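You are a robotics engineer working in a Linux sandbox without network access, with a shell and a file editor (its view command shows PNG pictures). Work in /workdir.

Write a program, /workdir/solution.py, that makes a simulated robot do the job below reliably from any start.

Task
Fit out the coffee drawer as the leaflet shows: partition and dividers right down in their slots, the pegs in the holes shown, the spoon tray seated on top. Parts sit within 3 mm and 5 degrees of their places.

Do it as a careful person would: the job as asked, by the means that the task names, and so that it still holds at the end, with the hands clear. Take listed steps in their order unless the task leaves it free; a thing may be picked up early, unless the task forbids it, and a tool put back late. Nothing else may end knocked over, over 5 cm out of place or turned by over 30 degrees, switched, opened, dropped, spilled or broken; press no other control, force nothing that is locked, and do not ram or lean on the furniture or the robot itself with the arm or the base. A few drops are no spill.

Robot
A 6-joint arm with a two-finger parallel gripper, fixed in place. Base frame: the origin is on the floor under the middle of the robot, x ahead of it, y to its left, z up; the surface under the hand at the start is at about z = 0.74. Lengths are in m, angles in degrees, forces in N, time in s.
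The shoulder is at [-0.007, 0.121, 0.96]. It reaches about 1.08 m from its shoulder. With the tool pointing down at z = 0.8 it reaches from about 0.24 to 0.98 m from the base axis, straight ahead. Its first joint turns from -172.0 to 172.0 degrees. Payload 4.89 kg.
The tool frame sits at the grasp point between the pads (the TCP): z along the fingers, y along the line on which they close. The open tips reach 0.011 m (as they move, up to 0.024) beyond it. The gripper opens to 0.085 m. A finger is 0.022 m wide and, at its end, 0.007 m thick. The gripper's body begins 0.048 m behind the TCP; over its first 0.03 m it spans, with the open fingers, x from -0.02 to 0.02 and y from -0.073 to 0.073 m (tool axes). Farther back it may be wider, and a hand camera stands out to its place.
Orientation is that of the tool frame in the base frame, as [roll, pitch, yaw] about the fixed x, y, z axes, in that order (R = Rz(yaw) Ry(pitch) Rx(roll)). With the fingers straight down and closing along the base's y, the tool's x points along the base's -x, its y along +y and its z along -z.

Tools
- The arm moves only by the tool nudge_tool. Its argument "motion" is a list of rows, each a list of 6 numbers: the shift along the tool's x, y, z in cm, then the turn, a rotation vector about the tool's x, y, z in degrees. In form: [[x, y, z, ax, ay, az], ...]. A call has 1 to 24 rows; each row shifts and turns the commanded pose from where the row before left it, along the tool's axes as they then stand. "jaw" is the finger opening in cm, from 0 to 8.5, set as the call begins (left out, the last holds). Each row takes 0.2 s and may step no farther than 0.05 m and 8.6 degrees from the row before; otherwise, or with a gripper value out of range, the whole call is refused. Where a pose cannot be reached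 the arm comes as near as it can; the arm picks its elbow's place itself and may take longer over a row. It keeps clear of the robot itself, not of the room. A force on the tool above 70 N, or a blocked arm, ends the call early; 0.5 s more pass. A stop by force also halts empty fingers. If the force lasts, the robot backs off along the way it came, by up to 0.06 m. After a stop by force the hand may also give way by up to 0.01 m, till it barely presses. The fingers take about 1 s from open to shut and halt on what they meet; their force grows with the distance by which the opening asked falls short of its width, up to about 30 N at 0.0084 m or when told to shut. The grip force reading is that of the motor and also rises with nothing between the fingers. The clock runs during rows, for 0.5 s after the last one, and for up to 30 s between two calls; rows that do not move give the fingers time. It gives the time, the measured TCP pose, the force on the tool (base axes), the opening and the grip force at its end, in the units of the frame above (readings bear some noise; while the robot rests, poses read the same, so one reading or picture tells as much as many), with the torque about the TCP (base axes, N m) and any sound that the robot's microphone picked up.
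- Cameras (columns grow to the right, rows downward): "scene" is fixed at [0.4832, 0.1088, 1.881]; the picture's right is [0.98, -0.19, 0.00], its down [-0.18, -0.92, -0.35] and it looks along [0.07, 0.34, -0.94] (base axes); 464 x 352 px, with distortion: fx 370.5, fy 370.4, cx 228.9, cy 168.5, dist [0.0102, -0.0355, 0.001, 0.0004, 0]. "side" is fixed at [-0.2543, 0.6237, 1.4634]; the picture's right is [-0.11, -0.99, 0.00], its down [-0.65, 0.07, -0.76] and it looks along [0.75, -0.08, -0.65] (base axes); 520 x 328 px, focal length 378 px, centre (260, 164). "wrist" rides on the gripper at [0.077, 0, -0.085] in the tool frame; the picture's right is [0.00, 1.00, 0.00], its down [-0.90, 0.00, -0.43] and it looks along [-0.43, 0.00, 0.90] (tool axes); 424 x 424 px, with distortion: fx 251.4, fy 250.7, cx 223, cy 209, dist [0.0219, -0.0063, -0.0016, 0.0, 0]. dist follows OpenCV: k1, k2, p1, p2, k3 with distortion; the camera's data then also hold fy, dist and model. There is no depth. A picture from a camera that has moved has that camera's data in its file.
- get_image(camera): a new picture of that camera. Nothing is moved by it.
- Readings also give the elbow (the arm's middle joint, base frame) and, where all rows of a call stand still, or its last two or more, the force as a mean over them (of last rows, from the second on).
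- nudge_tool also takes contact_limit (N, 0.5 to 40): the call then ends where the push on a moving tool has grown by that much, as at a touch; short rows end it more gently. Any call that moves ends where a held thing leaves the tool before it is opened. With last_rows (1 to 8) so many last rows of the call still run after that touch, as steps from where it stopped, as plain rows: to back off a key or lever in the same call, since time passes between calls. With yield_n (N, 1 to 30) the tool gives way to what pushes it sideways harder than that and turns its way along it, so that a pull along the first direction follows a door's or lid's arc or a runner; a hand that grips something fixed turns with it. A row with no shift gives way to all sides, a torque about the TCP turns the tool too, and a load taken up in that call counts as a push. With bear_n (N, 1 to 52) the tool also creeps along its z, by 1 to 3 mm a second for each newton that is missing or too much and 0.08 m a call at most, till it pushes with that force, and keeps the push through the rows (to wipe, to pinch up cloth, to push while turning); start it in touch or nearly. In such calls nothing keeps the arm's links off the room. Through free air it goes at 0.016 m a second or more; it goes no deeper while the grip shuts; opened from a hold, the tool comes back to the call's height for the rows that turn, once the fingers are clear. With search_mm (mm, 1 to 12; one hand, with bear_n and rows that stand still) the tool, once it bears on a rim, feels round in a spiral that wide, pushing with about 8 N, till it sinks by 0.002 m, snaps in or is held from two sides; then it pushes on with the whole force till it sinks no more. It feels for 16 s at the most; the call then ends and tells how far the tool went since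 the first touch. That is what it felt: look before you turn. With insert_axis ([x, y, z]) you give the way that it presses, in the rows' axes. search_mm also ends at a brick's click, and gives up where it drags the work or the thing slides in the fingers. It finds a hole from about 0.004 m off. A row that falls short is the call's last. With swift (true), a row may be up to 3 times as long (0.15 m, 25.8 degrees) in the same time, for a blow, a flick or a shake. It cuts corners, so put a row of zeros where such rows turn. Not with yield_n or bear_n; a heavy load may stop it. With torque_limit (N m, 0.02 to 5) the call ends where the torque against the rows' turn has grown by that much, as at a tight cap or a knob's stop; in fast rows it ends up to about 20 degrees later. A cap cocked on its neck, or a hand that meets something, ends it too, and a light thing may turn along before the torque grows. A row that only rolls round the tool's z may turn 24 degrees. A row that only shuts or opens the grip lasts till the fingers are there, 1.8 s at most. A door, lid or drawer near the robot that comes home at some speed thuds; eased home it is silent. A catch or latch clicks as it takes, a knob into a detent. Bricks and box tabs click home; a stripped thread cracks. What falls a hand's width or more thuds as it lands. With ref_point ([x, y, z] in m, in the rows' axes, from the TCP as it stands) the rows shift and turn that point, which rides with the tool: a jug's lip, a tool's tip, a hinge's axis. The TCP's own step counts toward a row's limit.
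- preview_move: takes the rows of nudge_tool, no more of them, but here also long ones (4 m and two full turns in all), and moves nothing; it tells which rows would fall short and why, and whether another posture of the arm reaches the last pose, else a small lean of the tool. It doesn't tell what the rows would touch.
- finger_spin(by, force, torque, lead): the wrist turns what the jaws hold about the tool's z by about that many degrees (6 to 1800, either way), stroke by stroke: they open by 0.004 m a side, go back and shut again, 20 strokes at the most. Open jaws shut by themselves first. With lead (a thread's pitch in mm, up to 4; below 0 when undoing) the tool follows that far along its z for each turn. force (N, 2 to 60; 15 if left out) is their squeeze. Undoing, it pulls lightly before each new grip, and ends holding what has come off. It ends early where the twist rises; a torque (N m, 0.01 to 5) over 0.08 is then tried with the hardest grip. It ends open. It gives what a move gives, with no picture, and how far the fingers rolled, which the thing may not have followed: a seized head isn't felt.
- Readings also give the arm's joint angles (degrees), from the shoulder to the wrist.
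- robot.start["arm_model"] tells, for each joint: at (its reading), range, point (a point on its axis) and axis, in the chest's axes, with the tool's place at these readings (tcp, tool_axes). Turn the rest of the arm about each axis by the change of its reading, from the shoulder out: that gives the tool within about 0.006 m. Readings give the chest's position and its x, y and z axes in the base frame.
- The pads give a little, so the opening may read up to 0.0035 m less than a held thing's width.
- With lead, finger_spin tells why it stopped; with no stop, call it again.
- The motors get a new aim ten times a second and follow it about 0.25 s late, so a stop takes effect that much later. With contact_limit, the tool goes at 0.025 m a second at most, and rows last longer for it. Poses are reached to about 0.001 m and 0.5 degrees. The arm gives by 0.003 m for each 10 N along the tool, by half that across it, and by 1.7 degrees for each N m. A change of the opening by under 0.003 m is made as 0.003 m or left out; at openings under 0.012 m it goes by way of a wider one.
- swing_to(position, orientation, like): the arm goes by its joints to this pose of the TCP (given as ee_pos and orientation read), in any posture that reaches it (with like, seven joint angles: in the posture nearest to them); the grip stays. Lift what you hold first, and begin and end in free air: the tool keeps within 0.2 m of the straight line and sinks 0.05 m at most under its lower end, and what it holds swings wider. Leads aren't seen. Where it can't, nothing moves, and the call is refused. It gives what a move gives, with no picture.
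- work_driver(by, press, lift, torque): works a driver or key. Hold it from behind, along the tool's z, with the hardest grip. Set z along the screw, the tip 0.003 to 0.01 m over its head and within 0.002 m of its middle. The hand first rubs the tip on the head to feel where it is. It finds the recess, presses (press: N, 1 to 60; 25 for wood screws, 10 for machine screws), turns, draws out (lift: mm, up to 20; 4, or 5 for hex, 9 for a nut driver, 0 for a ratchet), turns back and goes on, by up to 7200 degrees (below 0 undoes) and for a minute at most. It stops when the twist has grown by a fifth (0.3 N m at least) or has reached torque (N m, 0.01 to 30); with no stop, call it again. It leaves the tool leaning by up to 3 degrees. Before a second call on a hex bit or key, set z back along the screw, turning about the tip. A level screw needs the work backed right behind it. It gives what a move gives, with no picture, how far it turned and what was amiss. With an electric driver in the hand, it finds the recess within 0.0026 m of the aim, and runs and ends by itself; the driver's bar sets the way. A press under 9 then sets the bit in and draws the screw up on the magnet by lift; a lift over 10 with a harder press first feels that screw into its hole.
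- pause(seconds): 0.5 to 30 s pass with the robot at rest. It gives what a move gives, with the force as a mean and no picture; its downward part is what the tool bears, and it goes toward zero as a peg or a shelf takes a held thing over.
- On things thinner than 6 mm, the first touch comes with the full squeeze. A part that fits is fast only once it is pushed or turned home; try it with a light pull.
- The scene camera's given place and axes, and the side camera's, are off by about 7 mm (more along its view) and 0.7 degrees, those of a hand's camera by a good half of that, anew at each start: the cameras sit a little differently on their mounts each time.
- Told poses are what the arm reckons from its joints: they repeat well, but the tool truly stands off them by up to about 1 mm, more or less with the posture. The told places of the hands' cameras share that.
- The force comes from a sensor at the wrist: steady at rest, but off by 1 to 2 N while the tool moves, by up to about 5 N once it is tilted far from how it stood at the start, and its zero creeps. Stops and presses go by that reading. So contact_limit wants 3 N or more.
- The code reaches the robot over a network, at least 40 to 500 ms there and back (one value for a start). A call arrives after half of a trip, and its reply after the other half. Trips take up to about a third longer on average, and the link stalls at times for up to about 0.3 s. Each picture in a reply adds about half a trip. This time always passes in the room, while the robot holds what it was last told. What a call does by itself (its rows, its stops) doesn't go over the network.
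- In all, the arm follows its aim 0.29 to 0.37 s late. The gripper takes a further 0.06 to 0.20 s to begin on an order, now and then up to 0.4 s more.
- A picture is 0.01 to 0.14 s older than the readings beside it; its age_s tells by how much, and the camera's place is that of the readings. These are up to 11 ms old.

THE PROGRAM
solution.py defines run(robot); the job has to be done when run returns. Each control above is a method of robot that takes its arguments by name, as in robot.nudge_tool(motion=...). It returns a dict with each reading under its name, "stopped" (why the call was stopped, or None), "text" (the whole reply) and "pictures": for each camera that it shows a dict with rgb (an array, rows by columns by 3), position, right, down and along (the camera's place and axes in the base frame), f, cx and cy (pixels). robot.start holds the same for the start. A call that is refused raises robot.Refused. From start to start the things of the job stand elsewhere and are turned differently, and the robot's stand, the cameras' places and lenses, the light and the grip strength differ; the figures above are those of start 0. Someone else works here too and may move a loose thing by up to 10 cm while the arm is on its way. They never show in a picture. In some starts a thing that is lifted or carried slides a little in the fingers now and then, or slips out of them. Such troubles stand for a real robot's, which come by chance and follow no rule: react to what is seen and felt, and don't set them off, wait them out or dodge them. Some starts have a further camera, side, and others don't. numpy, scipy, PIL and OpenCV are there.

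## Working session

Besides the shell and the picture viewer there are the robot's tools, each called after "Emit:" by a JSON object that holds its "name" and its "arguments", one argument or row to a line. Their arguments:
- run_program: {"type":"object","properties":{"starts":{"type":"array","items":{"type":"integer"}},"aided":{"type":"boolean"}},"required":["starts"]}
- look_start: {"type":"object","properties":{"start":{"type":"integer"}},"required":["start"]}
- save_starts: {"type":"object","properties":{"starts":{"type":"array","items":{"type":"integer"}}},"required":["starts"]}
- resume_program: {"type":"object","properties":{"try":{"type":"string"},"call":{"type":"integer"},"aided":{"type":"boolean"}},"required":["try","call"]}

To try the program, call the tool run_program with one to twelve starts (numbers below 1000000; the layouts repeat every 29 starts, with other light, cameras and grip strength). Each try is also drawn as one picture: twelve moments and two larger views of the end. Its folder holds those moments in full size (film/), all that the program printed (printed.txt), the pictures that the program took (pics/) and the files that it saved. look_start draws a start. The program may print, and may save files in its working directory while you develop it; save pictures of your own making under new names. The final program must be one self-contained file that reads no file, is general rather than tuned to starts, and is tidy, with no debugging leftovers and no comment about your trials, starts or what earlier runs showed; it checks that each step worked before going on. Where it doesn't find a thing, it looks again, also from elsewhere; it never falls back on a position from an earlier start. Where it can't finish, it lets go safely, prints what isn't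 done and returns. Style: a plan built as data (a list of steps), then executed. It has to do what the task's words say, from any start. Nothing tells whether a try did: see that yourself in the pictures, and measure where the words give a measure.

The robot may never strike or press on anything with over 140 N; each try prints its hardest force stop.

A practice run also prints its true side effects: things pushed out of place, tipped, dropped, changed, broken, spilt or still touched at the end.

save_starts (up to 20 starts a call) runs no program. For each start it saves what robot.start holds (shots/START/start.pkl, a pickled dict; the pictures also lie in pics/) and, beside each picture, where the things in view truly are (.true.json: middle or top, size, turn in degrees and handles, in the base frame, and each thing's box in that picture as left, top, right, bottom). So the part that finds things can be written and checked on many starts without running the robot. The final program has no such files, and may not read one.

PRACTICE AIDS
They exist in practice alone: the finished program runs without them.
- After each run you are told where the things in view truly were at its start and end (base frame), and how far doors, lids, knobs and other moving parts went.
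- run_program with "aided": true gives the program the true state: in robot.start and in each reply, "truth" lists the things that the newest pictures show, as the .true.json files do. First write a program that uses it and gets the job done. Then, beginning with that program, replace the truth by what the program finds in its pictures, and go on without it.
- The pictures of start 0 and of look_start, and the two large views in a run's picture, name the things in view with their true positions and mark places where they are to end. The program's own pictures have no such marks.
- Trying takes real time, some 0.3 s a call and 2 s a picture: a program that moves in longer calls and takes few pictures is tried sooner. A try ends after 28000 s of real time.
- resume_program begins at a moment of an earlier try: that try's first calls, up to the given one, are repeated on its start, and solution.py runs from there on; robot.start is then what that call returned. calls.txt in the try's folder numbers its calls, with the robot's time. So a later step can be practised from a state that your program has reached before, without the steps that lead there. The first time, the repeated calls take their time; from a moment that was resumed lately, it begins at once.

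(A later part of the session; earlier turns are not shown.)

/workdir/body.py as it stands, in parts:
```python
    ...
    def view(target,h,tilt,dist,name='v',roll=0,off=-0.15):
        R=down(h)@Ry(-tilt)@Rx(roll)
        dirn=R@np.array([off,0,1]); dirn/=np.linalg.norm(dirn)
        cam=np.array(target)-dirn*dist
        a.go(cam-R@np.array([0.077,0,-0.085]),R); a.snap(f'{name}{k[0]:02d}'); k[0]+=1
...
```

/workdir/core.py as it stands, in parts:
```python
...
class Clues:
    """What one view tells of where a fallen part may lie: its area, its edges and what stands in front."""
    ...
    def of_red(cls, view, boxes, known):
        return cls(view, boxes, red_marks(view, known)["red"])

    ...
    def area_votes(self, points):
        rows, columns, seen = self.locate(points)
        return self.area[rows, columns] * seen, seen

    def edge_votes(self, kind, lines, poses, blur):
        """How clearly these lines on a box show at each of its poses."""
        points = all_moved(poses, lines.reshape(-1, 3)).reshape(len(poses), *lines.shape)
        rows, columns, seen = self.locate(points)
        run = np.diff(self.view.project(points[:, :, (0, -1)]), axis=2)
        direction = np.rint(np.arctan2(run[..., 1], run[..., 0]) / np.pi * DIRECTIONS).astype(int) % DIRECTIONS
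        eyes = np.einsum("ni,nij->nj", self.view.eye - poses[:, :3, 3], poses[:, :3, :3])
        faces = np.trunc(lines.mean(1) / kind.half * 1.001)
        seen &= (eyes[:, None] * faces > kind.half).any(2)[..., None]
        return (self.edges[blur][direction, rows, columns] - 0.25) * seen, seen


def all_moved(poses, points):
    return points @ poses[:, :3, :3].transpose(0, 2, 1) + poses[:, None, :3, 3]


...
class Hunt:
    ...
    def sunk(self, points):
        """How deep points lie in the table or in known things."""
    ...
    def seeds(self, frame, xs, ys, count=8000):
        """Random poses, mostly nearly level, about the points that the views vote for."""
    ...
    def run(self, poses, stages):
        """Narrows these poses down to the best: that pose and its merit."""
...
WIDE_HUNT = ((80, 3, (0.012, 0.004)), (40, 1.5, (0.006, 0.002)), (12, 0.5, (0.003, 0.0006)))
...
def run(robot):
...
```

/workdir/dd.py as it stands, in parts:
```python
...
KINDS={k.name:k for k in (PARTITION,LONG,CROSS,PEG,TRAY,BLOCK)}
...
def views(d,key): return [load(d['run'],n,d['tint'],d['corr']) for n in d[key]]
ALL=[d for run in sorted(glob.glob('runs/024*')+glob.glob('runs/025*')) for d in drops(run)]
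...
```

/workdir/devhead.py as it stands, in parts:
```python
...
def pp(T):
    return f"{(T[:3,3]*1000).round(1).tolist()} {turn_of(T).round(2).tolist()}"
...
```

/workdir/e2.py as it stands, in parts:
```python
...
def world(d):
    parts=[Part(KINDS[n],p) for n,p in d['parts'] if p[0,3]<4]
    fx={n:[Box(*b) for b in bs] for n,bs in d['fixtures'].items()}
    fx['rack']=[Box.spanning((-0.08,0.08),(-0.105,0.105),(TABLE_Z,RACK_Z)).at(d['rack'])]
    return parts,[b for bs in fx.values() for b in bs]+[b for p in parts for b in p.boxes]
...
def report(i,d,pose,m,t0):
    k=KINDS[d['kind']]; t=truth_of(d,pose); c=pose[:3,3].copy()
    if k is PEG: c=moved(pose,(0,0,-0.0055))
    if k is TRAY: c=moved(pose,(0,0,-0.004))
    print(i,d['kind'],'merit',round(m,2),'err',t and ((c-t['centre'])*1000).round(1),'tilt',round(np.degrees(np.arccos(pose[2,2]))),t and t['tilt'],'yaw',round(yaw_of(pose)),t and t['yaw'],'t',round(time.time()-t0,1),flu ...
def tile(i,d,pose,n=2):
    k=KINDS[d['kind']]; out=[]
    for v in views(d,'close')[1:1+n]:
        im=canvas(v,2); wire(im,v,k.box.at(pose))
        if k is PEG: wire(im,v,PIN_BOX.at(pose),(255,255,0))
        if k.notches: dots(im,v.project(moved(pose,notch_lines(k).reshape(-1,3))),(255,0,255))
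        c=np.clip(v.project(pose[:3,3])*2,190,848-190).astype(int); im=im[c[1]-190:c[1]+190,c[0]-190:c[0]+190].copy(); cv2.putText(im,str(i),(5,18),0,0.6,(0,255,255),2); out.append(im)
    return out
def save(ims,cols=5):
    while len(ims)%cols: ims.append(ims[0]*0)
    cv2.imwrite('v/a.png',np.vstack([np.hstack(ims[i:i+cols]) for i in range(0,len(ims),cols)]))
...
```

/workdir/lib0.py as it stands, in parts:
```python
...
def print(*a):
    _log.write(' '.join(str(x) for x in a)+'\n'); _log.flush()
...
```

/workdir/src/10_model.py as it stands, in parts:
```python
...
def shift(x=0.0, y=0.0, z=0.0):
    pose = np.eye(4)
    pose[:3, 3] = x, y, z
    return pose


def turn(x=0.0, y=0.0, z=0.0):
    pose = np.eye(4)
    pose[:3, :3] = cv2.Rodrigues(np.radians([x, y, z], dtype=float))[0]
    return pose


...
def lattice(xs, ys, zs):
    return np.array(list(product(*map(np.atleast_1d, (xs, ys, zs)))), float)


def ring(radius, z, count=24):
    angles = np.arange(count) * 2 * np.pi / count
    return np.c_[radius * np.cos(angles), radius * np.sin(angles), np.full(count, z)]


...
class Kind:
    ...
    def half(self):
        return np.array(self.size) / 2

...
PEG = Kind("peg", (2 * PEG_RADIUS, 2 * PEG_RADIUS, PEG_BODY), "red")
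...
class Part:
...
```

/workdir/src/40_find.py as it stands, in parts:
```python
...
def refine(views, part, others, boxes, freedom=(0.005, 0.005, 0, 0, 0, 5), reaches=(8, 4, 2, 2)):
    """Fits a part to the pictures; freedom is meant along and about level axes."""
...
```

```bash
cd /workdir && cat src/65_hand.py src/70_job.py
```

```text
# ------------------------------------------------------------------ taking, holding and leaving


class Hand:
    """Takes parts, watches how they sit in the fingers, and lets them go."""

    def __init__(self, bench):
        self.bench, self.cell, self.arm = bench, bench.cell, bench.cell.arm
        self.grip = self.origin = self.last_seen = None

    def take(self, transfer):
        cell, arm, part, grip = self.cell, self.arm, transfer.part, transfer.grip
        note("take", part.kind.name, pp(grip.tool), grip.opening, transfer.score)
        self.last_seen = part.pose[:3, 3].copy()
        arm.set_gap(grip.opening)
        tool = self.close_in(part, transfer.turn @ grip.tool)
        if not cell.feel(tool, 6, 0.005):
            cell.shunned.append(tool)
            cell.glide(approach(tool))
            raise Trouble(f"the hand met something on its way to the {part.kind.name}")
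        arm.set_gap(0)
        cell.parts.remove(part)
        if abs(arm.gap - grip.width) > 0.004:
            arm.set_gap(grip.opening)
            cell.glide(approach(tool))
            raise Trouble(f"the fingers missed the {part.kind.name}")
        self.grip, self.origin, cell.held = grip, part.pose @ transfer.turn, Part(part.kind, inv(grip.tool))
        self.slide_to(inv(arm.pose) @ self.origin)
        self.lift_clear()

    def lift_clear(self):
        """Raises the hand straight up until what it holds is out of any slot."""
        poses = np.array([shift(z=rise) @ self.arm.aim for rise in np.arange(LIFT, 0.11, 0.01)])
        self.cell.glide(poses[(self.cell.clearance(poses) > LEAST_GAP).argmax()])

    def close_in(self, part, hold):
        """Comes near a part, looking at it first from clear above and then from close by."""
        cell = self.cell
        near, spheres = approach(part.pose @ hold), cell.spheres()
        rise = RIM_Z - (moved(near, spheres[:, :3])[:, 2] - spheres[:, 3]).min()
        for height in [rise, 0] if rise > 0.012 and cell.clearance(shift(z=rise) @ near)[0] > 0 else [0]:
            cell.go(shift(z=height) @ approach(part.pose @ hold))
            pose = self.bench.still_there(cell.look(), part)
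            if pose is None:
                cell.parts.remove(part)
                raise Trouble(f"the {part.kind.name} is not where it was")
            part.pose = pose
            if cell.clearance(pose @ hold, ignored=[part])[0] < 0:
                raise Trouble(f"the {part.kind.name} has moved out of reach")
        return part.pose @ hold

    def slide_to(self, pose):
        """Takes the held part to sit as near this pose in the tool's frame as the pads allow."""
        held = self.cell.held
        change = pose @ inv(held.pose)
        held.pose = shift(change[0, 3], 0, change[2, 3]) @ turn(y=turn_of(change)[1]) @ held.pose

    def check_hold(self):
        """Looks how the part sits in the fingers.  Of a plate the camera tells only how far along it is held."""
        cell, held, view = self.cell, self.cell.held, self.cell.look()
        avoid = {view: red_cover(view, cell.parts, 1)} if held.kind.colour == "red" else None
        down = view.tool[:3, :3].T @ -UP
        freedom, starts, least = (0.003, 0.002, 0, 0, 0, 1), [held.pose], 0.002
        if held.kind not in RACK_ORDER:
            freedom, least = (0.005, 0.002, 0.006, 0, 5, 1), 0.003
            starts += [shift(*0.007 * down) @ turn(y=angle) @ held.pose for angle in (-8, 0, 8)]
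        fits = [fit_pose([view], start, silhouette(held.kind), freedom, (10, 5, 2, 2), carried=True, avoid=avoid)
                for start in starts]
        fit = max(fits, key=lambda fit: fit.merit + 5 * (fit is fits[0]))
        slide = inv(held.pose) @ fit.pose
        note("inhand", pp(slide), fit.support, fit.count)
        if fit.support > 0.6 and (np.hypot(*slide[(0, 2), 3]) > least or abs(turn_of(slide)[1]) > 4):
            self.slide_to(fit.pose)
            note("SLID")

    def tool_for(self, pose):
        """The tool pose that brings the held part to this pose."""
        return pose @ inv(self.cell.held.pose)

    @property
    def part_pose(self):
        return self.arm.pose @ self.cell.held.pose

    def let_go(self):
        cell, arm = self.cell, self.arm
        part = Part(cell.held.kind, self.part_pose)
        arm.set_gap(self.grip.opening)
        cell.held, self.last_seen = None, part.pose[:3, 3].copy()
        cell.parts.append(part)
        cell.glide(approach(arm.aim))
        return part

    def set_down(self, place):
        """Stands the held part on the table or in the rack, pressing it level."""
        kind = self.cell.held.kind
        self.cell.go(shift(z=LIFT + 0.02) @ self.tool_for(place))
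        if kind is TRAY:
            self.check_hold()
        self.cell.feel(shift(z=LIFT) @ self.tool_for(place), 10)
        self.cell.feel(shift(z=-0.008) @ self.tool_for(place), 5 if kind is PEG else 10)
        self.let_go().pose = place

    def note_loss(self):
        """Forgets a part that has left the fingers; tells whether one has."""
        cell, arm = self.cell, self.arm
        arm.rest()
        lost = cell.held is not None and abs(arm.gap - self.grip.width) > 0.004
        if lost:
            note("LOST", cell.held.kind.name, pp(inv(self.bench.drawer) @ self.part_pose))
            self.last_seen, cell.held = self.part_pose[:3, 3], None
        return lost


# -------------------------------------------------------------------------------------- fitting

GIVE, HOME = 0.0003, 0.003

# The heights above its seat from which a part is felt in, and those at which side loads are eased.
FUNNEL = (0.082, 0.071, 0.069, 0.067, 0.065, 0.062, 0.054, 0.030)
STAGES = {PARTITION: FUNNEL, LONG: FUNNEL, CROSS: (0.084, 0.058, 0.043, 0.028, 0.018), PEG: (0.020,), TRAY: (0.026,)}


class Fitter:
    """Feels the held part into its place."""

    def __init__(self, hand):
        self.hand, self.cell, self.arm = hand, hand.cell, hand.arm

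    def insert(self, place):
        """Tells whether the part went to this place in the drawer; if not, it is left held above it."""
        hand, cell, kind = self.hand, self.cell, self.cell.held.kind
        for attempt in range(3):
            if attempt == 2:
                hand.bench.relocate_drawer()
            goal = hand.bench.drawer @ place
            if kind is PEG:
                self.sound(goal)
            else:
                if kind in RACK_ORDER:
                    self.level()
                cell.go(shift(z=STAGES[kind][0] + 0.022) @ hand.tool_for(goal))
                hand.check_hold()
            if self.feel_in(goal):
                return True
            cell.glide(shift(z=STAGES[kind][0] + 0.04 + (goal - hand.part_pose)[2, 3]) @ self.arm.aim)
        return False

    def level(self):
        """Presses the held plate on a flat top of the drawer, so that it sits square and at a known depth."""
        hand, cell, kind = self.hand, self.cell, self.cell.held.kind
        top = level_pose(LANE_X, -0.127, PANEL_Z, 0) if kind is CROSS else level_pose(-0.2815, 0, RIM_Z, 90)
        rest = hand.bench.drawer @ top @ shift(z=kind.half[2])
        cell.go(shift(z=0.045) @ hand.tool_for(rest))
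        if cell.feel(shift(z=-0.015) @ hand.tool_for(rest), 10):
            raise Trouble(f"the {kind.name} met nothing")
        note("level", pp(inv(rest) @ hand.part_pose), self.arm.reading["wrist_force"])
        hand.slide_to(inv(self.arm.pose) @ rest @ shift(x=(inv(rest) @ hand.part_pose)[0, 3]))
        cell.glide(shift(z=LIFT) @ self.arm.aim)

    def sound(self, place):
        """Touches the board beside the hole with the held peg, to learn how far it stands out of the fingers."""
        hand, cell = self.hand, self.cell
        asides = lattice((-0.5, 0.5), (-0.5, 0.5), 0) @ hand.bench.drawer[:3, :3].T * HOLE_PITCH
        rests = np.array([shift(*aside + PIN_LENGTH * UP) @ place for aside in asides])
        rest = rests[cell.clearance(hand.tool_for(rests), self.arm.gap).argmax()]
        cell.go(shift(z=0.030) @ hand.tool_for(rest))
        if not cell.touch(shift(z=-0.012) @ hand.tool_for(rest), 4):
            raise Trouble("the peg met nothing")
        note("sound", (hand.part_pose - rest)[2, 3] * 1000)
        hand.slide_to(inv(self.arm.pose) @ shift(z=(rest - hand.part_pose)[2, 3]) @ hand.part_pose)
        cell.glide(shift(z=0.025) @ self.arm.aim)

    def feel_in(self, place):
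        arm, kind = self.arm, self.cell.held.kind
        (hover, *stages), seat = STAGES[kind], self.hand.tool_for(place)
        self.cell.glide(shift(z=hover + 0.016) @ seat)
        arm.retrim()
        if not self.cell.feel(shift(z=hover) @ seat, 6):
            return False
        zero = arm.load
        if kind is CROSS:
            seat = self.butt_against_partition(place)
        for stage in stages:
            seat, arrived = self.ease_to(seat, stage, zero)
            if not arrived:
                self.hand.slide_to(inv(seat) @ place)
                return False
        self.cell.feel(shift(z=-0.008) @ seat, 12 if stages else 5)
        note("lowered", [0, 0], (arm.pose - seat)[2, 3] * 1000)
        if (arm.pose - seat)[2, 3] < HOME or stages:
            return (arm.pose - seat)[2, 3] < HOME
        arm.rest(2, bear_n=10, search_mm=7, insert_axis=[float(value) for value in -arm.aim[2, :3]])
        note("SEARCH", pp(inv(seat) @ arm.pose), arm.reading["stopped"])
        if "left the tool" in str(arm.reading["stopped"]):
            raise Trouble(arm.reading["stopped"])
        return (arm.pose - seat)[2, 3] < HOME or (kind is TRAY and "it sank" in str(arm.reading["stopped"]))

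    def butt_against_partition(self, place):
        """Dips the divider's end below the partition's top, touches the partition, and levels it there."""
        corner = shift(CROSS.half[0], 0, -CROSS.half[2])

        def dipped(gap, height, pitch=5):
            return self.hand.tool_for(place @ corner @ shift(-gap, 0, height) @ turn(y=pitch) @ inv(corner))

        self.cell.glide(dipped(0.005, 0.080))
        self.cell.feel(dipped(0.005, 0.064), 4)
        self.cell.feel(dipped(-0.005, 0.064), 3, 0.001)
        gap = -(inv(place @ corner) @ self.hand.part_pose @ corner)[0, 3] + 0.0001
        note("butt", gap * 1000)
        self.cell.feel(dipped(gap + 0.0003, 0.066, 0), 6)
        return self.hand.tool_for(place @ shift(x=-gap))

    def ease_to(self, seat, height, zero):
        """Lowers a plate to this height, giving way to side loads: the eased seat, and whether it got there."""
        for _ in range(4):
            arrived = self.cell.feel(shift(z=height) @ seat, 6)
            load = self.arm.load - zero
            note("  stage", height, arrived, round((self.arm.pose - seat)[2, 3] * 1000, 1), (seat[:3, :3].T @ load[:3]).round(1), (seat[:3, :3].T @ load[3:]).round(2))
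            side = load[:3] * (1, 1, 0)
            if norm(side) < 1.4 and abs(load[5]) < 0.1:
                break
            give = GIVE * side * (1 + 1 / max(norm(side), 1))
            seat = shift(*seat[:3, 3] + give) @ turn(z=3 * load[5]) @ shift(*-seat[:3, 3]) @ seat
        return seat, arrived and load[2] < 4


# ------------------------------------------------------------------------------------- the job

ATTEMPTS = 10


class Job:
    """Carries out the plan's steps, checking each."""

    def __init__(self, robot):
        self.cell = Cell(robot)
        self.arm, self.bench = self.cell.arm, Bench(self.cell)
        self.hand = Hand(self.bench)
        self.fitter = Fitter(self.hand)

    def carry_out(self, step):
        for _ in range(ATTEMPTS):
            try:
                if self.attempt(step):
                    return
            except Trouble as trouble:
                note("TROUBLE", step.label, trouble)
                self.hand.note_loss()
        raise GiveUp(f"the {step.label} would not go in")

    def attempt(self, step):
        bench, hand = self.bench, self.hand
        if self.cell.held:
            self.put_back()
        if bench.missing(step.kind):
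            if self.over_drawer(hand.last_seen) and self.inspect(step):
                return True
            bench.find_again(step.kind, hand.last_seen)
        place = bench.drawer @ step.place
        parts = bench.loose(step.kind)
        places = place[None] if step.kind in RACK_ORDER else place @ step.kind.turns
        transfer = self.best_transfer(parts[:1] if step.kind in RACK_ORDER else parts, places)
        if transfer is None:
            self.restage(parts, places)
            return False
        hand.take(transfer)
        if not self.fitter.insert(inv(bench.drawer) @ transfer.place):
            return False
        self.cell.parts.remove(hand.let_go())
        return self.inspect(step)

    def over_drawer(self, point):
        return point is not None and FLOOR_BOX.at(self.bench.drawer).distance(np.r_[point[:2], FLOOR_Z]) < 0.005

    def best_transfer(self, parts, places):
        """Of parts of one kind, the easiest to bring to one of the places; those standing go first."""
        transfers = []
        for part in sorted(parts, key=lambda part: -round(part.pose[2, 2])):
            if not transfers or part.pose[2, 2] > 0.5:
                transfers += filter(None, [plan_transfer(self.cell, part, places)])
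        return max(transfers, key=lambda transfer: transfer.score, default=None)

    def put_back(self):
        """Returns the held part to where it came from, so that it can be taken afresh."""
        note("PUT BACK")
        self.hand.set_down(self.hand.origin)

    # --- making a part easier to take

    def free_places(self, kind):
        """Poses on bare table in front of the drawer in which a part could rest."""
        view, = self.bench.sweep([(0.05, -0.25, 90, 0, 0.4)])
        rest = shift(z=TABLE_Z + PEG_RADIUS) @ LYING if kind is PEG else shift(z=TABLE_Z + TRAY_FEET + kind.half[2])
        margin = np.vstack([ring(radius, TABLE_Z) for radius in np.arange(0.01, max(kind.half) + 0.03, 0.01)])
        for x, y in product((0.1, 0.2, 0.0, -0.1), (-0.24, -0.28)):
            spot = self.bench.drawer @ shift(x, y)
            pixels = view.project(moved(spot, margin))
            if (view.read(view.marks["warm"], pixels) < 0).mean() > 0.9:
                yield from (spot @ turn(z=yaw) @ rest for yaw in (270, 240, 300, 210, 330, 180, 0))

    def restage(self, parts, places):
        """Moves a part that no grip brings home to open table, from where one does."""
        kind, cell = parts[0].kind, self.cell
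        note("restage")
        for spot in self.free_places(kind):
            for part in parts:
                start, part.pose = part.pose, spot
                onward = plan_transfer(cell, part, places)
                part.pose = start
                transfer = onward and plan_transfer(cell, part, spot @ kind.turns)
                if transfer:
                    self.hand.take(transfer)
                    self.hand.set_down(transfer.place)
                    return
                if onward and self.make_room(part, spot @ kind.turns):
                    return
        raise GiveUp(f"no grip reaches the {kind.name}")

    def make_room(self, part, places):
        """Shifts the block a little if that frees a part."""
        for block in self.bench.loose(BLOCK):
            start = block.pose
            away = np.sign(moved(inv(start), part.pose[:3, 3])[1])
            for along, across in product((0, 0.02, -0.02), (0.015, 0.025)):
                block.pose = goal = start @ shift(along, -away * across)
                spheres = part_spheres(BLOCK)
                fits = all((box.distance(moved(goal, spheres[:, :3])) > 0.005).all() for box in self.cell.boxes(block, part))
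                frees = fits and plan_transfer(self.cell, part, places)
                block.pose = start
                transfer = frees and plan_transfer(self.cell, block, goal @ BLOCK.turns)
                if transfer:
                    note("make room", along, across)
                    self.hand.take(transfer._replace(place=goal @ transfer.turn))
                    self.hand.set_down(goal @ transfer.turn)
                    return True
        return False

    # --- checking

    def inspect(self, step):
        """Looks from three sides whether the step's part sits in its place."""
        bench = self.bench
        x, y, z = moved(step.place, step.kind.half[2] * UP)
        views = bench.sweep([(x, y, heading, 22, 0.24) for heading in (175, 90, 5)], z)
        bench.track_drawer(views)
        part = Part(step.kind, bench.drawer @ step.place)
        fit = refine(views, part, bench.others(part), bench.screens(), (0.002, 0.002, 0.004, 1, 1, 1), (4, 2, 2))
        error = inv(part.pose) @ fit.pose
        note("verify", step.label, pp(error), fit.support, fit.count)
        if fit.support < 0.5 or norm(error[:2, 3]) > 0.005 or error[2, 3] > 0.003:
            note("NOT SEATED")
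            return False
        self.cell.parts.append(part)
        bench.fitted[step.label] = part
        return True


def run(robot):
    job = Job(robot)
    try:
        job.bench.survey()
        for step in PLAN:
            job.carry_out(step)
    except (Trouble, GiveUp) as trouble:
        print("Stopped:", trouble)
        note("Stopped:", trouble)
    job.cell.go(job.cell.hub(job.cell.bearing(job.arm.pose[:3, 3])))
    left = [step.label for step in PLAN if step.label not in job.bench.fitted]
    print("Not done: " + ", ".join(left) if left else "The drawer is fitted out.")
```

```bash
cd /workdir && cat dd.py e2.py x_drop.py x1.py devhead.py dev.py build.py off.py sm.py lg.py t8.py
```

```text
from off import *
KINDS={k.name:k for k in (PARTITION,LONG,CROSS,PEG,TRAY,BLOCK)}
def drops(run):
    L=open(run+'/log.txt').read().split('\n'); imgs=[]; out=[]; cur=None
    for l in L:
        if l.endswith('image wrist'): imgs.append(int(l.split()[0][1:]))
        if l.startswith('REFS'): refs=imgs[-5:]
        if l.startswith('AFTER'): k=int(l.split()[1]); imgs=[]
        if l.startswith('CLOSE'): after=imgs; imgs=[]
        if l.startswith('END'):
            d=pickle.load(open(f'{run}/drop{k}.pkl','rb')); d.update(run=run,k=k,refs=refs if k<6 else [],after=after,close=imgs[:]); out.append(d)
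    return out
def views(d,key): return [load(d['run'],n,d['tint'],d['corr']) for n in d[key]]
ALL=[d for run in sorted(glob.glob('runs/024*')+glob.glob('runs/025*')) for d in drops(run)]
if __name__=='__main__':
    ims=[]
    for i,d in enumerate(ALL):
        v=views(d,'close')[1]; im=canvas(v,1)[:300]; cv2.putText(im,f"{i} {d['run'][9:]} {d['k']}",(5,18),0,0.6,(0,255,255),2); ims.append(cv2.resize(im,None,fx=.75,fy=.75,interpolation=cv2.INTER_AREA))
    while len(ims)%6: ims.append(ims[0]*0)
    cv2.imwrite('v/a.png',np.vstack([np.hstack(ims[i:i+6]) for i in range(0,len(ims),6)]))
from dd import *
import sys
def world(d):
    parts=[Part(KINDS[n],p) for n,p in d['parts'] if p[0,3]<4]
    fx={n:[Box(*b) for b in bs] for n,bs in d['fixtures'].items()}
    fx['rack']=[Box.spanning((-0.08,0.08),(-0.105,0.105),(TABLE_Z,RACK_Z)).at(d['rack'])]
    return parts,[b for bs in fx.values() for b in bs]+[b for p in parts for b in p.boxes]
def truth_of(d,pose):
    name={'partition':'drawer partition','peg':'saucer peg'}.get(d['kind'],d['kind'])
    c=[t for n in d['after']+d['close'] for t in load(d['run'],n).truth if t['name']==name]
    return min(c,key=lambda t:norm(pose[:3,3]-t['centre'])) if c else None
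def report(i,d,pose,m,t0):
    k=KINDS[d['kind']]; t=truth_of(d,pose); c=pose[:3,3].copy()
    if k is PEG: c=moved(pose,(0,0,-0.0055))
    if k is TRAY: c=moved(pose,(0,0,-0.004))
    print(i,d['kind'],'merit',round(m,2),'err',t and ((c-t['centre'])*1000).round(1),'tilt',round(np.degrees(np.arccos(pose[2,2]))),t and t['tilt'],'yaw',round(yaw_of(pose)),t and t['yaw'],'t',round(time.time()-t0,1),flush=True)
def tile(i,d,pose,n=2):
    k=KINDS[d['kind']]; out=[]
    for v in views(d,'close')[1:1+n]:
        im=canvas(v,2); wire(im,v,k.box.at(pose))
        if k is PEG: wire(im,v,PIN_BOX.at(pose),(255,255,0))
        if k.notches: dots(im,v.project(moved(pose,notch_lines(k).reshape(-1,3))),(255,0,255))
        c=np.clip(v.project(pose[:3,3])*2,190,848-190).astype(int); im=im[c[1]-190:c[1]+190,c[0]-190:c[0]+190].copy(); cv2.putText(im,str(i),(5,18),0,0.6,(0,255,255),2); out.append(im)
    return out
def save(ims,cols=5):
    while len(ims)%cols: ims.append(ims[0]*0)
    cv2.imwrite('v/a.png',np.vstack([np.hstack(ims[i:i+cols]) for i in range(0,len(ims),cols)]))
if __name__=='__main__':
  ims=[]
  for i in map(int,sys.argv[1:]):
    d=ALL[i]; k=KINDS[d['kind']]; parts,boxes=world(d); t0=time.time()
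    if d['refs']:
        cl=[Clues.of_change(a,boxes,b,Part(k,d['origin'])) for a,b in zip(views(d,'after'),views(d,'refs'))]
        h=Hunt(k,cl,boxes); pose,m=h.run(h.seeds(d['drawer'],(-0.66,0.05),(-0.35,0.25)),WIDE_HUNT)
    else:
        cl=[Clues.of_red(a,boxes,parts) for a in views(d,'close')]
        h=Hunt(k,cl,boxes); pose,m=h.run(h.seeds(shift(*d['last'][:2]),(-0.2,0.2),(-0.2,0.2)),WIDE_HUNT)
    report(i,d,pose,m,t0); ims+=tile(i,d,pose,1)
  save(ims)


# practice drops: the fingers are opened on purpose at a random moment of a carry
import random as _random
_follow = Arm.follow
_drop = {"rows": None}
def _dropping(self, poses, **options):
    n = _drop["rows"]
    if n is None or options.get("contact_limit") or "jaw" in options or "bear_n" in options:
        return _follow(self, poses, **options)
    if len(poses) <= n:
        _drop["rows"] -= len(poses)
        return _follow(self, poses, **options)
    _drop["rows"] = None
    poses = list(poses)
    if n: _follow(self, poses[:n])
    gap = self.gap
    _follow(self, (poses[n:] + poses[-1:] * 3)[:3], jaw=min(8.5, round(gap * 100 + 1.2, 2)))
    self.set_gap(0)
    self.reading["stopped"] = "practice drop: the held thing left the tool"
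    log("DROP")
    return False
Arm.follow = _dropping
_lift = Hand.lift_clear
def _lifted(self):
    _lift(self)
    if _drop.get("armed"):
        _drop["armed"] = False
        _drop["rows"] = _random.randint(2, 30)
Hand.lift_clear = _lifted
def run(robot):
    try:
        robot = Rec(robot); job = Job(robot); bench, cell = job.bench, job.cell
        _random.seed(str(robot.start["ee_pos"]) + str(robot.start["pictures"]["scene"]["position"]))
        bench.survey()
        first = _random.choice([0, 0, 1, 1, 2, 3, 3, 4])
        for k, step in enumerate(PLAN):
            if k < first or first + 3 <= k < 6 and first == 0 and False:
                job.carry_out(step); continue
            if first + 3 <= k < 6 or k == 9: continue
            try:
                if k < 6:
                    bench.photograph_way(); log("REFS", step.label)
                _drop["armed"] = True
                job.attempt(step)
            except (Trouble, GiveUp) as t:
                log("TROUBLE", t)
                if not job.hand.note_loss():
                    if cell.held: break
                    continue
                cell.arm.set_gap(OPEN)
                _pickle.dump(dict(parts=[(p.kind.name, p.pose) for p in cell.parts], fixtures={n: [(b.pose, b.half) for b in bs] for n, bs in cell.fixtures.items()},
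                                  drawer=bench.drawer, rack=bench.rack, origin=job.hand.origin, kind=step.kind.name, last=job.hand.last_seen, tint=cell.tint, corr=cell.correction), open(f"drop{k}.pkl", "wb"))
                log("AFTER", k)
                if k < 6:
                    for view in bench.earlier: cell.look_from([view.tool])
                log("CLOSE", k)
                bench.look_round(job.hand.last_seen)
                log("END", k)
                cell.parts.append(Part(step.kind, shift(5, 5, 0)))
                bench.fitted[step.label] = cell.parts[-1]
            _drop["rows"] = None
    except Exception:
        log(_tb.format_exc()); print(_tb.format_exc())


# ---------------- development only
import pickle as _pickle, time as _time, builtins as _b, traceback as _tb
_log = open('log.txt', 'a')
def log(*a):
    _log.write(' '.join(str(np.round(x, 4).tolist()) if isinstance(x, (np.ndarray, float, np.floating)) else str(x) for x in a) + '\n'); _log.flush()
def pp(T):
    return f"{(T[:3,3]*1000).round(1).tolist()} {turn_of(T).round(2).tolist()}"
class Rec:
    def __init__(s, r):
        s._r = r; s.start = r.start; s.Refused = r.Refused; s.n = 0; s.truth = r.start.get('truth'); s.gap = r.start['finger_gap']
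        _pickle.dump(dict(r.start), open('start.pkl', 'wb'))
    def __getattr__(s, name):
        f = getattr(s._r, name)
        def call(**kw):
            r = f(**kw); s.n += 1
            if name == 'get_image':
                s.truth = r.get('truth')
                p = dict(list(r['pictures'].values())[0]); p['rgb'] = cv2.imencode('.png', p['rgb'])[1]; p['truth'] = s.truth; p['gap'] = s.gap
                _pickle.dump(p, open(f'v{s.n:03d}.pkl', 'wb'))
                log(f'#{s.n} image', kw['camera'])
            else:
                s.gap = r.get('finger_gap', s.gap)
                k = {a: b for a, b in kw.items() if a != 'motion'}
                log(f"#{s.n} {name[:5]} rows={len(kw.get('motion', []))} {k or ''} t={r.get('clock')} p={r.get('ee_pos')} o={r.get('orientation')} F={r.get('wrist_force')} M={r.get('moment')} gap={r.get('finger_gap')} g={r.get('grip_force')} J={r.get('joint angles')}",
                    ('STOP ' + str(r['stopped'])) if r.get('stopped') else '', {a: b for a, b in r.items() if a not in ('clock','ee_pos','orientation','wrist_force','moment','finger_gap','grip_force','joint angles','stopped','text','pictures','truth','elbow','chest position','chest axes')} or '')
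            return r
        return call
note = log

_run = run
def run(robot):
    try:
        _run(Rec(robot))
    except Exception:
        log(_tb.format_exc()); print(_tb.format_exc())
import glob,sys
src=''.join(open(f).read() for f in sorted(glob.glob('/workdir/src/[0-9]*.py')))
open('/workdir/core.py','w').write(src)
if len(sys.argv)>1 and sys.argv[1]!='final': src+=''.join(open('/workdir/'+f).read() for f in sys.argv[1:])
if len(sys.argv)>1: open('/workdir/solution.py','w').write(src)
from core import *
import pickle,glob,time,os
from mont import mont
def pp(T): return f"{(T[:3,3]*1000).round(1).tolist()} {turn_of(T).round(2).tolist()}"
def start_of(run): return pickle.load(open(f'{run}/start.pkl','rb'))
def load(run,n,tint=None,corr=np.eye(4)):
    p=pickle.load(open(f'{run}/v{n:03d}.pkl','rb')); p['rgb']=cv2.imdecode(p['rgb'],1)
    v=View(p,tint,corr); v.truth=p['truth']; v.n=n; v.raw=p['rgb']; v.gap=p['gap']
    if p['rgb'].shape[0]==424:
        s=start_of(run); f=View(s['pictures']['wrist']); a=Arm(type('R',(),{'start':s}))
        v.tool=v.told@inv(f.told)@a.pose
        for box in hand_boxes(p['gap']): v.free[v.cover(box.at(v.tool).corners,2)]=0
    return v
def nums(run): return [int(f[-7:-4]) for f in sorted(glob.glob(f'{run}/v???.pkl'))]
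def wrist_nums(run): return [int(l.split()[0][1:]) for l in open(f'{run}/log.txt') if l.strip().endswith('image wrist')]
def canvas(v,s=2): return cv2.resize(v.raw[...,::-1],None,fx=s,fy=s,interpolation=cv2.INTER_CUBIC)
def dots(im,px,col=(0,255,0),s=2,r=1):
    for p in np.reshape(px,(-1,2)): cv2.circle(im,tuple(np.round(((p+.5)*s-.5)*16).astype(int).tolist()),r*16,col,-1,cv2.LINE_AA,4)
def wire(im,v,box,col=(0,255,0),s=2):
    c=box.corners
    for i in range(8):
        for b in (1,2,4):
            if not i&b:
                p=np.linspace(c[i],c[i|b],30); ok=moved(inv(v.pose),p)[:,2]>0.03
                if ok.sum()>1: cv2.polylines(im,[np.round(((v.project(p[ok])+.5)*s-.5)*16).astype(np.int32)],False,col,1,cv2.LINE_AA,4)
def fl(s): return [float(x) for x in __import__("re").findall(r"-?\d+\.?\d*",s)]
def cal_of(run):
    c=fl([l for l in open(run+"/log.txt") if l.startswith("cal")][0]); return shift(*np.array(c[1:4])/1000)@turn(*c[4:7]),level_pose(c[7]/1000,c[8]/1000,0,c[12])
import core as _c; _c.note=print; _c.pp=pp
def hull(im,v,pts,col=(0,255,0),s=2):
    h=cv2.convexHull(np.round(((v.project(pts)+.5)*s-.5)*16).astype(np.int32)); cv2.polylines(im,[h],True,col,1,cv2.LINE_AA,4)
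import sys,re,glob
# one-screen summary of runs
for run in sys.argv[1:]:
    L=open(run+'/log.txt').read().split('\n'); n=0; out=[]
    for l in L:
        if l.startswith('#'):
            n=int(l.split()[0][1:])
            if 'STOP' in l and 'as was asked' not in l: out.append(f'#{n} '+l[l.index('STOP'):][:60])
            continue
        s=l.replace(', ',',')
        if l.startswith(('TROUBLE','LOST','SLID','PUT','NOT','Stopped','restage','make','Trace','caught','FOUND','ASTRAY','SEARCH','RELOC')) or 'Error' in l:
            out.append(f'#{n} '+s[:110]+(' '+prev if l.startswith(('SLID','NOT')) else ''))
        if l.startswith(('inhand','verify')): prev=s
        if l.startswith('take'): kind=l.split('[')[0][5:]
        if l.startswith('  stage') and 'False' in l: out.append(f'#{n} {kind}'+s[7:60])
        if l.startswith('lowered') and float(l.split()[-1])>2.5: out.append(f'#{n} {kind}{s[8:-3]}')
        if l.startswith('level'):
            z=float(re.findall(r'-?[\d.]+',l)[2])
            if abs(z)>2: out.append(f'#{n} {kind}level z {z}')
    print('==',run,n,'calls;',open(run+'/printed.txt').read().strip().replace('\n',' | ')[-200:])
    for o in out[:int(__import__('os').environ.get('N',25))]: print('  ',o)
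import sys,re
for l in open(sys.argv[1]+'/log.txt'):
    l=l.rstrip()
    if l.startswith('#'):
        if len(sys.argv)>2 and sys.argv[2]=='-': 
            if 'STOP' in l: print(l.split()[0],l[l.index('STOP'):].split('{')[0])
            continue
        l=re.sub(r'\{"joints allow[^]]*\],? ?','{',l); l=re.sub(r' J=\[[^]]*\]','',l); l=l.replace(', ',',').replace('{}','')
    print(l)
from off import *
import sys
# t8.py cols scale run:n run:n ...
cols=int(sys.argv[1]); s=float(sys.argv[2]); ims=[]
for a in sys.argv[3:]:
    run,ns=a.split(':')
    for n in ns.split(','):
        v=load('runs/'+run,int(n)); im=cv2.resize(cv2.resize(v.raw[...,::-1],(424,424)),None,fx=s,fy=s,interpolation=cv2.INTER_CUBIC)
        cv2.putText(im,n,(5,18),0,0.6,(0,255,255),2); ims.append(im)
while len(ims)%cols: ims.append(ims[0]*0)
cv2.imwrite('v/a.png',np.vstack([np.hstack(ims[i:i+cols]) for i in range(0,len(ims),cols)]))
```

```bash
cd /workdir && ls runs | tr '\n' ' '; echo; grep -l "left the tool" runs/0[01]*/log.txt runs/02[0-3]*/log.txt | while read f; do echo $f; grep -A3 "left the tool" $f | grep -E "LOST|TROUBLE" | cut -c1-150; done; cat lint.py ed.py; python3 dd.py
```

```text
003_start22 004_start0 005_start22 006_start22 007_start22 008_start1 008_start12 008_start2 009_start22 010_start22 011_start22 012_start1 013_start1 014_start1 015_start1 016_start1 017_start1 018_start1 018_start3 019_start0 019_start10 019_start11 019_start2 019_start4 019_start5 019_start6 019_start7 019_start8 019_start9 020_start0 021_start4 022_start10 022_start12 022_start13 022_start14 022_start15 022_start16 022_start17 022_start18 022_start19 022_start20 022_start21 024_start1 024_start2 024_start4 024_start5 024_start6 024_start7 
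runs/009_start22/log.txt
runs/019_start0/log.txt
TROUBLE front right peg stopped in row 3: the held thing left the tool; the commanded pose is now the measured one
LOST peg [46.8, -49.8, 840.1] [0.57, -0.96, 135.56]
runs/019_start2/log.txt
TROUBLE front cross divider stopped in row 5: the held thing left the tool; the commanded pose is now the measured one
LOST cross divider [-517.6, -47.1, 881.2] [-0.17, 0.15, 98.46]
runs/019_start7/log.txt
TROUBLE right long divider stopped in row 3: the held thing left the tool; the commanded pose is now the measured one
LOST long divider [-395.2, -30.7, 800.8] [-0.08, -0.07, 82.39]
runs/022_start12/log.txt
TROUBLE right long divider stopped in row 3: the held thing left the tool; the commanded pose is now the measured one
LOST long divider [-398.2, -146.4, 801.1] [-0.08, -0.08, 91.75]
TROUBLE middle cross divider stopped in row 8: the held thing left the tool; the commanded pose is now the measured one
LOST cross divider [-435.3, -146.0, 885.2] [0.06, -0.24, 80.37]
runs/022_start18/log.txt
TROUBLE front left peg stopped in row 3: the held thing left the tool; the commanded pose is now the measured one
LOST peg [-48.0, -47.7, 851.0] [0.0, -0.1, 0.01]
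import ast,sys,builtins,symtable
src=open(sys.argv[1] if len(sys.argv)>1 else 'solution.py').read()
top=symtable.symtable(src,'s','exec'); defined={s.get_name() for s in top.get_symbols() if s.is_assigned() or s.is_imported() or s.is_namespace()}
used=set()
def walk(t):
    for s in t.get_symbols():
        if s.is_referenced() and (s.is_global() or t is top):
            used.add(s.get_name())
            if s.get_name() not in defined and not hasattr(builtins,s.get_name()): print('undefined',s.get_name(),'in',t.get_name())
    for c in t.get_children(): walk(c)
walk(top)
tree=ast.parse(src); attrs={n.attr for n in ast.walk(tree) if isinstance(n,ast.Attribute) and isinstance(n.ctx,ast.Load)}
meths={f.name for c in ast.walk(tree) if isinstance(c,ast.ClassDef) for f in c.body if isinstance(f,ast.FunctionDef)}
stores={n.attr for n in ast.walk(tree) if isinstance(n,ast.Attribute) and isinstance(n.ctx,ast.Store)}
own={n.attr for n in ast.walk(tree) if isinstance(n,ast.Attribute) and ((isinstance(n.value,ast.Name) and n.value.id in('self','cell','arm','hand','bench','job')) or (isinstance(n.value,ast.Attribute) and n.value.attr in('cell','arm','hand','bench','fitter')))}
fields={t.target.id for c in ast.walk(tree) if isinstance(c,ast.ClassDef) for t in c.body if isinstance(t,ast.AnnAssign)}
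print('unknown attrs',sorted(own-meths-stores-fields-{'half','count','tried'}))
print('unused',sorted(defined-used-{'run'}),sorted(m for m in (meths|stores)-attrs if not m.startswith('__')))
def sub(f,a,b,cnt=1):
    f='/workdir/src/'+f; s=open(f).read(); assert a in s,(f,a); open(f,'w').write(s.replace(a,b,cnt))
def cut(f,a,b,new):
    f='/workdir/src/'+f; s=open(f).read(); i=s.index(a); j=s.index(b,i) if b else len(s); open(f,'w').write(s[:i]+new+s[j:])
```

View /workdir/v/a.png

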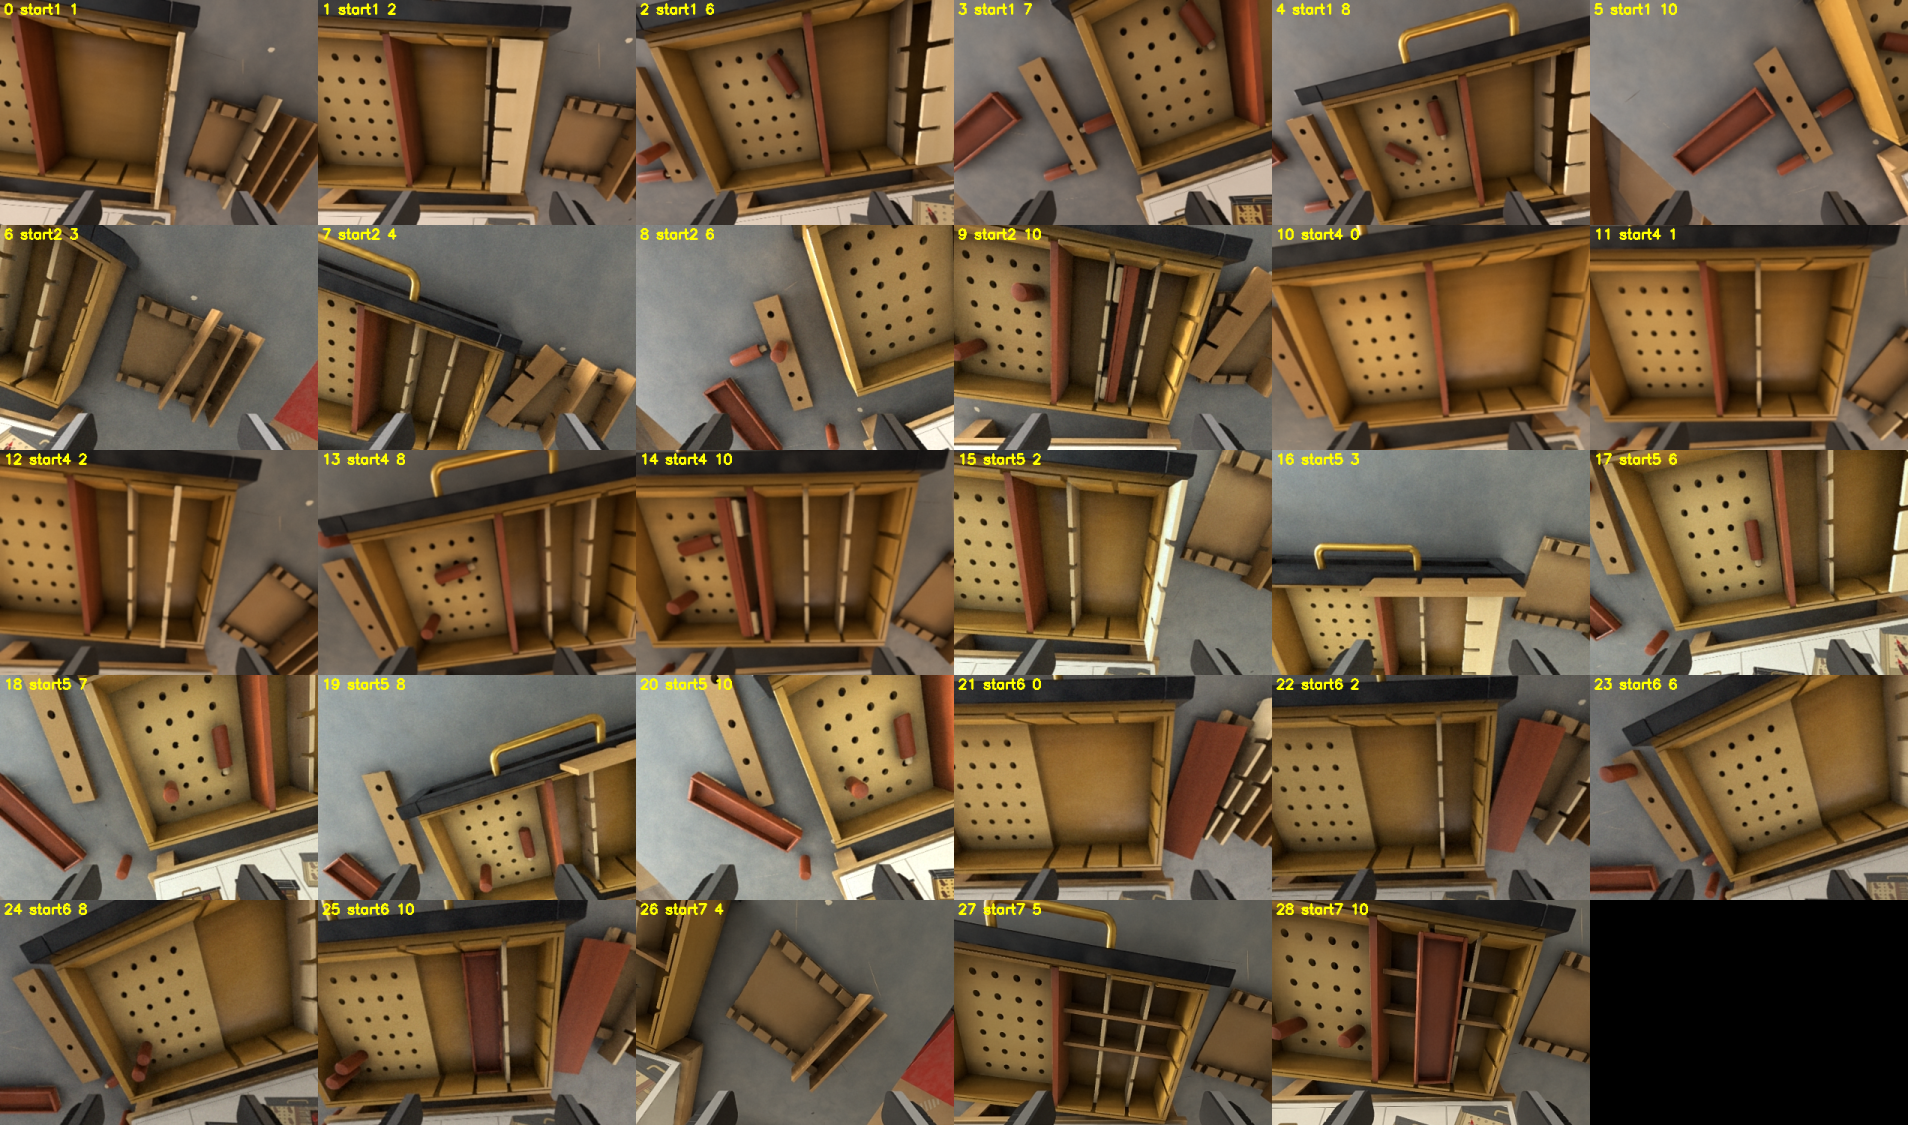

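```bash
cd /workdir
cat > e3.py <<'E'
from e2 import *
class Hunt2(Hunt):
    def shown(self, poses, eye):
        rays = np.einsum("ni,nij->nj", eye - poses[:, :3, 3], poses[:, :3, :3])
        faces = abs(rays) / norm(rays, axis=1, keepdims=True) * self.kind.half.min() / self.kind.half
        return norm(faces[:, :2], axis=1) + 0.8 * faces[:, 2] if self.kind is PEG else faces.sum(1)
    def merit(self, poses, blur):
        points = all_moved(poses, self.body)
        m = np.mean([clue.area_votes(points)[0].mean(1) * self.shown(poses, clue.view.eye) for clue in self.clues], 0)
        return m - 100 * self.sunk(points).mean(1)
def body2(kind):
    if kind is PEG: return np.vstack([ring(0.0095, 0, 6) @ turn(z=30*k)[:3,:3] + (0,0,z) for k,z in enumerate(np.linspace(-0.0275, 0.0275, 6))])
    return lattice(*(np.linspace(-h,h,c) for h,c in zip(kind.half-0.0015,(7,3,2))))
ims=[]
for i in map(int,sys.argv[1:]):
    d=ALL[i]; k=KINDS[d['kind']]; parts,boxes=world(d); t0=time.time()
    V=views(d,'close')
    cl=[Clues.of_red(a,boxes,parts) for a in V]
    for c in cl: c.area=np.where(c.area<0,1.5*c.area,c.area)
    h=Hunt2(k,cl,boxes); h.body=body2(k)
    pose,m=h.run(h.seeds(shift(*d['last'][:2]),(-0.14,0.14),(-0.14,0.14)),WIDE_HUNT)
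    report(i,d,pose,m,t0)
    fit=refine(V,Part(k,pose),parts,boxes,(0.003,0.003,0.003,3,3,3),(3,2,2))
    print('   polish',pp(inv(pose)@fit.pose),round(fit.support,2),fit.count); pose=fit.pose
    ims+=tile(i,d,pose,1)
save(ims,6)
E
python3 build.py && python3 e3.py 2 3 4 8 13 17 18 19 23 24 5 9 14 20 25 28
```

```text
2 peg merit 0.63 err [16.7 85.6 26.2] tilt 91 90 yaw 142 -14.0 t 2.0
   polish [-1.0, -1.1, 0.6] [-1.15, -0.56, -0.67] 0.26 69
3 peg merit 0.74 err [-2.   1.6  1.3] tilt 95 90 yaw -119 -129.0 t 2.1
   polish [-0.8, 0.7, -0.4] [0.19, -2.69, -0.79] 0.9 163
4 peg merit 0.64 err [-8.8 60.6 24.4] tilt 86 90 yaw 89 -34.0 t 2.0
   polish [1.7, -0.5, 0.2] [-1.67, -0.19, -0.66] 0.25 64
8 peg merit 0.79 err [ 7.8 -6.1  1. ] tilt 72 90 yaw -47 -134.0 t 1.8
   polish [-0.6, 0.4, -0.9] [1.88, -1.53, -0.17] 0.83 183
13 peg merit 0.58 err [ 8.5 -4.1  1.2] tilt 80 90 yaw -131 60.0 t 2.4
   polish [1.5, -1.4, -0.3] [1.88, 1.3, 3.49] 0.83 209
17 peg merit 0.64 err [-0.5  1.3 -0.6] tilt 86 91 yaw -34 -39.0 t 2.3
   polish [-0.7, -0.3, 0.2] [4.79, -3.67, 1.65] 0.84 231
18 peg merit 0.69 err [-7.6 -7.2 -0.5] tilt 91 91 yaw 143 -39.0 t 2.2
   polish [-1.0, 0.3, 0.0] [-1.44, -1.97, -5.47] 0.82 239
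19 peg merit 0.66 err [-4.9 -3.9  1.7] tilt 91 91 yaw -41 -39.0 t 2.2
   polish [1.8, 0.9, -2.7] [-0.43, 1.24, 2.61] 0.72 169
23 peg merit 0.47 err [-5.9  7.5  4.4] tilt 106 90 yaw -145 25.0 t 2.0
   polish [-0.1, -1.1, -0.4] [-0.28, 0.13, -0.13] 0.91 110
24 peg merit 0.73 err [-6.1  4.1 12. ] tilt 151 0 yaw -140 38.0 t 1.7
   polish [1.2, 1.8, 0.3] [-1.83, 1.88, 0.74] 0.47 103
5 spoon tray merit 0.98 err [ 0.7  0.4 -1.9] tilt 1 0 yaw -36 -125.0 t 1.8
   polish [-0.8, -0.5, 2.8] [0.17, -0.17, 0.15] 0.97 758
9 spoon tray merit 0.38 err [-19.6  -5.    1.9] tilt 88 90 yaw -136 35.0 t 3.0
   polish [2.1, 2.8, -1.1] [-4.37, 0.15, 0.19] 0.79 491
14 spoon tray merit 0.37 err [15.9 12.5 -0.8] tilt 78 90 yaw -129 61.0 t 2.7
   polish [-0.4, 0.8, 0.2] [0.78, -0.09, -0.32] 0.6 431
20 spoon tray merit 0.84 err [ 1.5 -0.7 -4.3] tilt 23 20 yaw 86 -5.0 t 1.9
   polish [0.4, 3.8, 3.5] [-0.16, 0.68, -0.6] 0.91 679
25 spoon tray merit 0.68 err [-11.2 159.7  -2.4] tilt 3 0 yaw 178 -83.0 t 2.5
   polish [-4.3, -3.0, -4.2] [-6.38, -0.81, 0.66] 0.47 261
28 spoon tray merit 0.89 err [ 0.6 -0.3  0.4] tilt 12 11 yaw 47 -43.0 t 3.0
   polish [-0.1, 0.8, 0.3] [-1.68, -1.04, -0.34] 0.88 791
```

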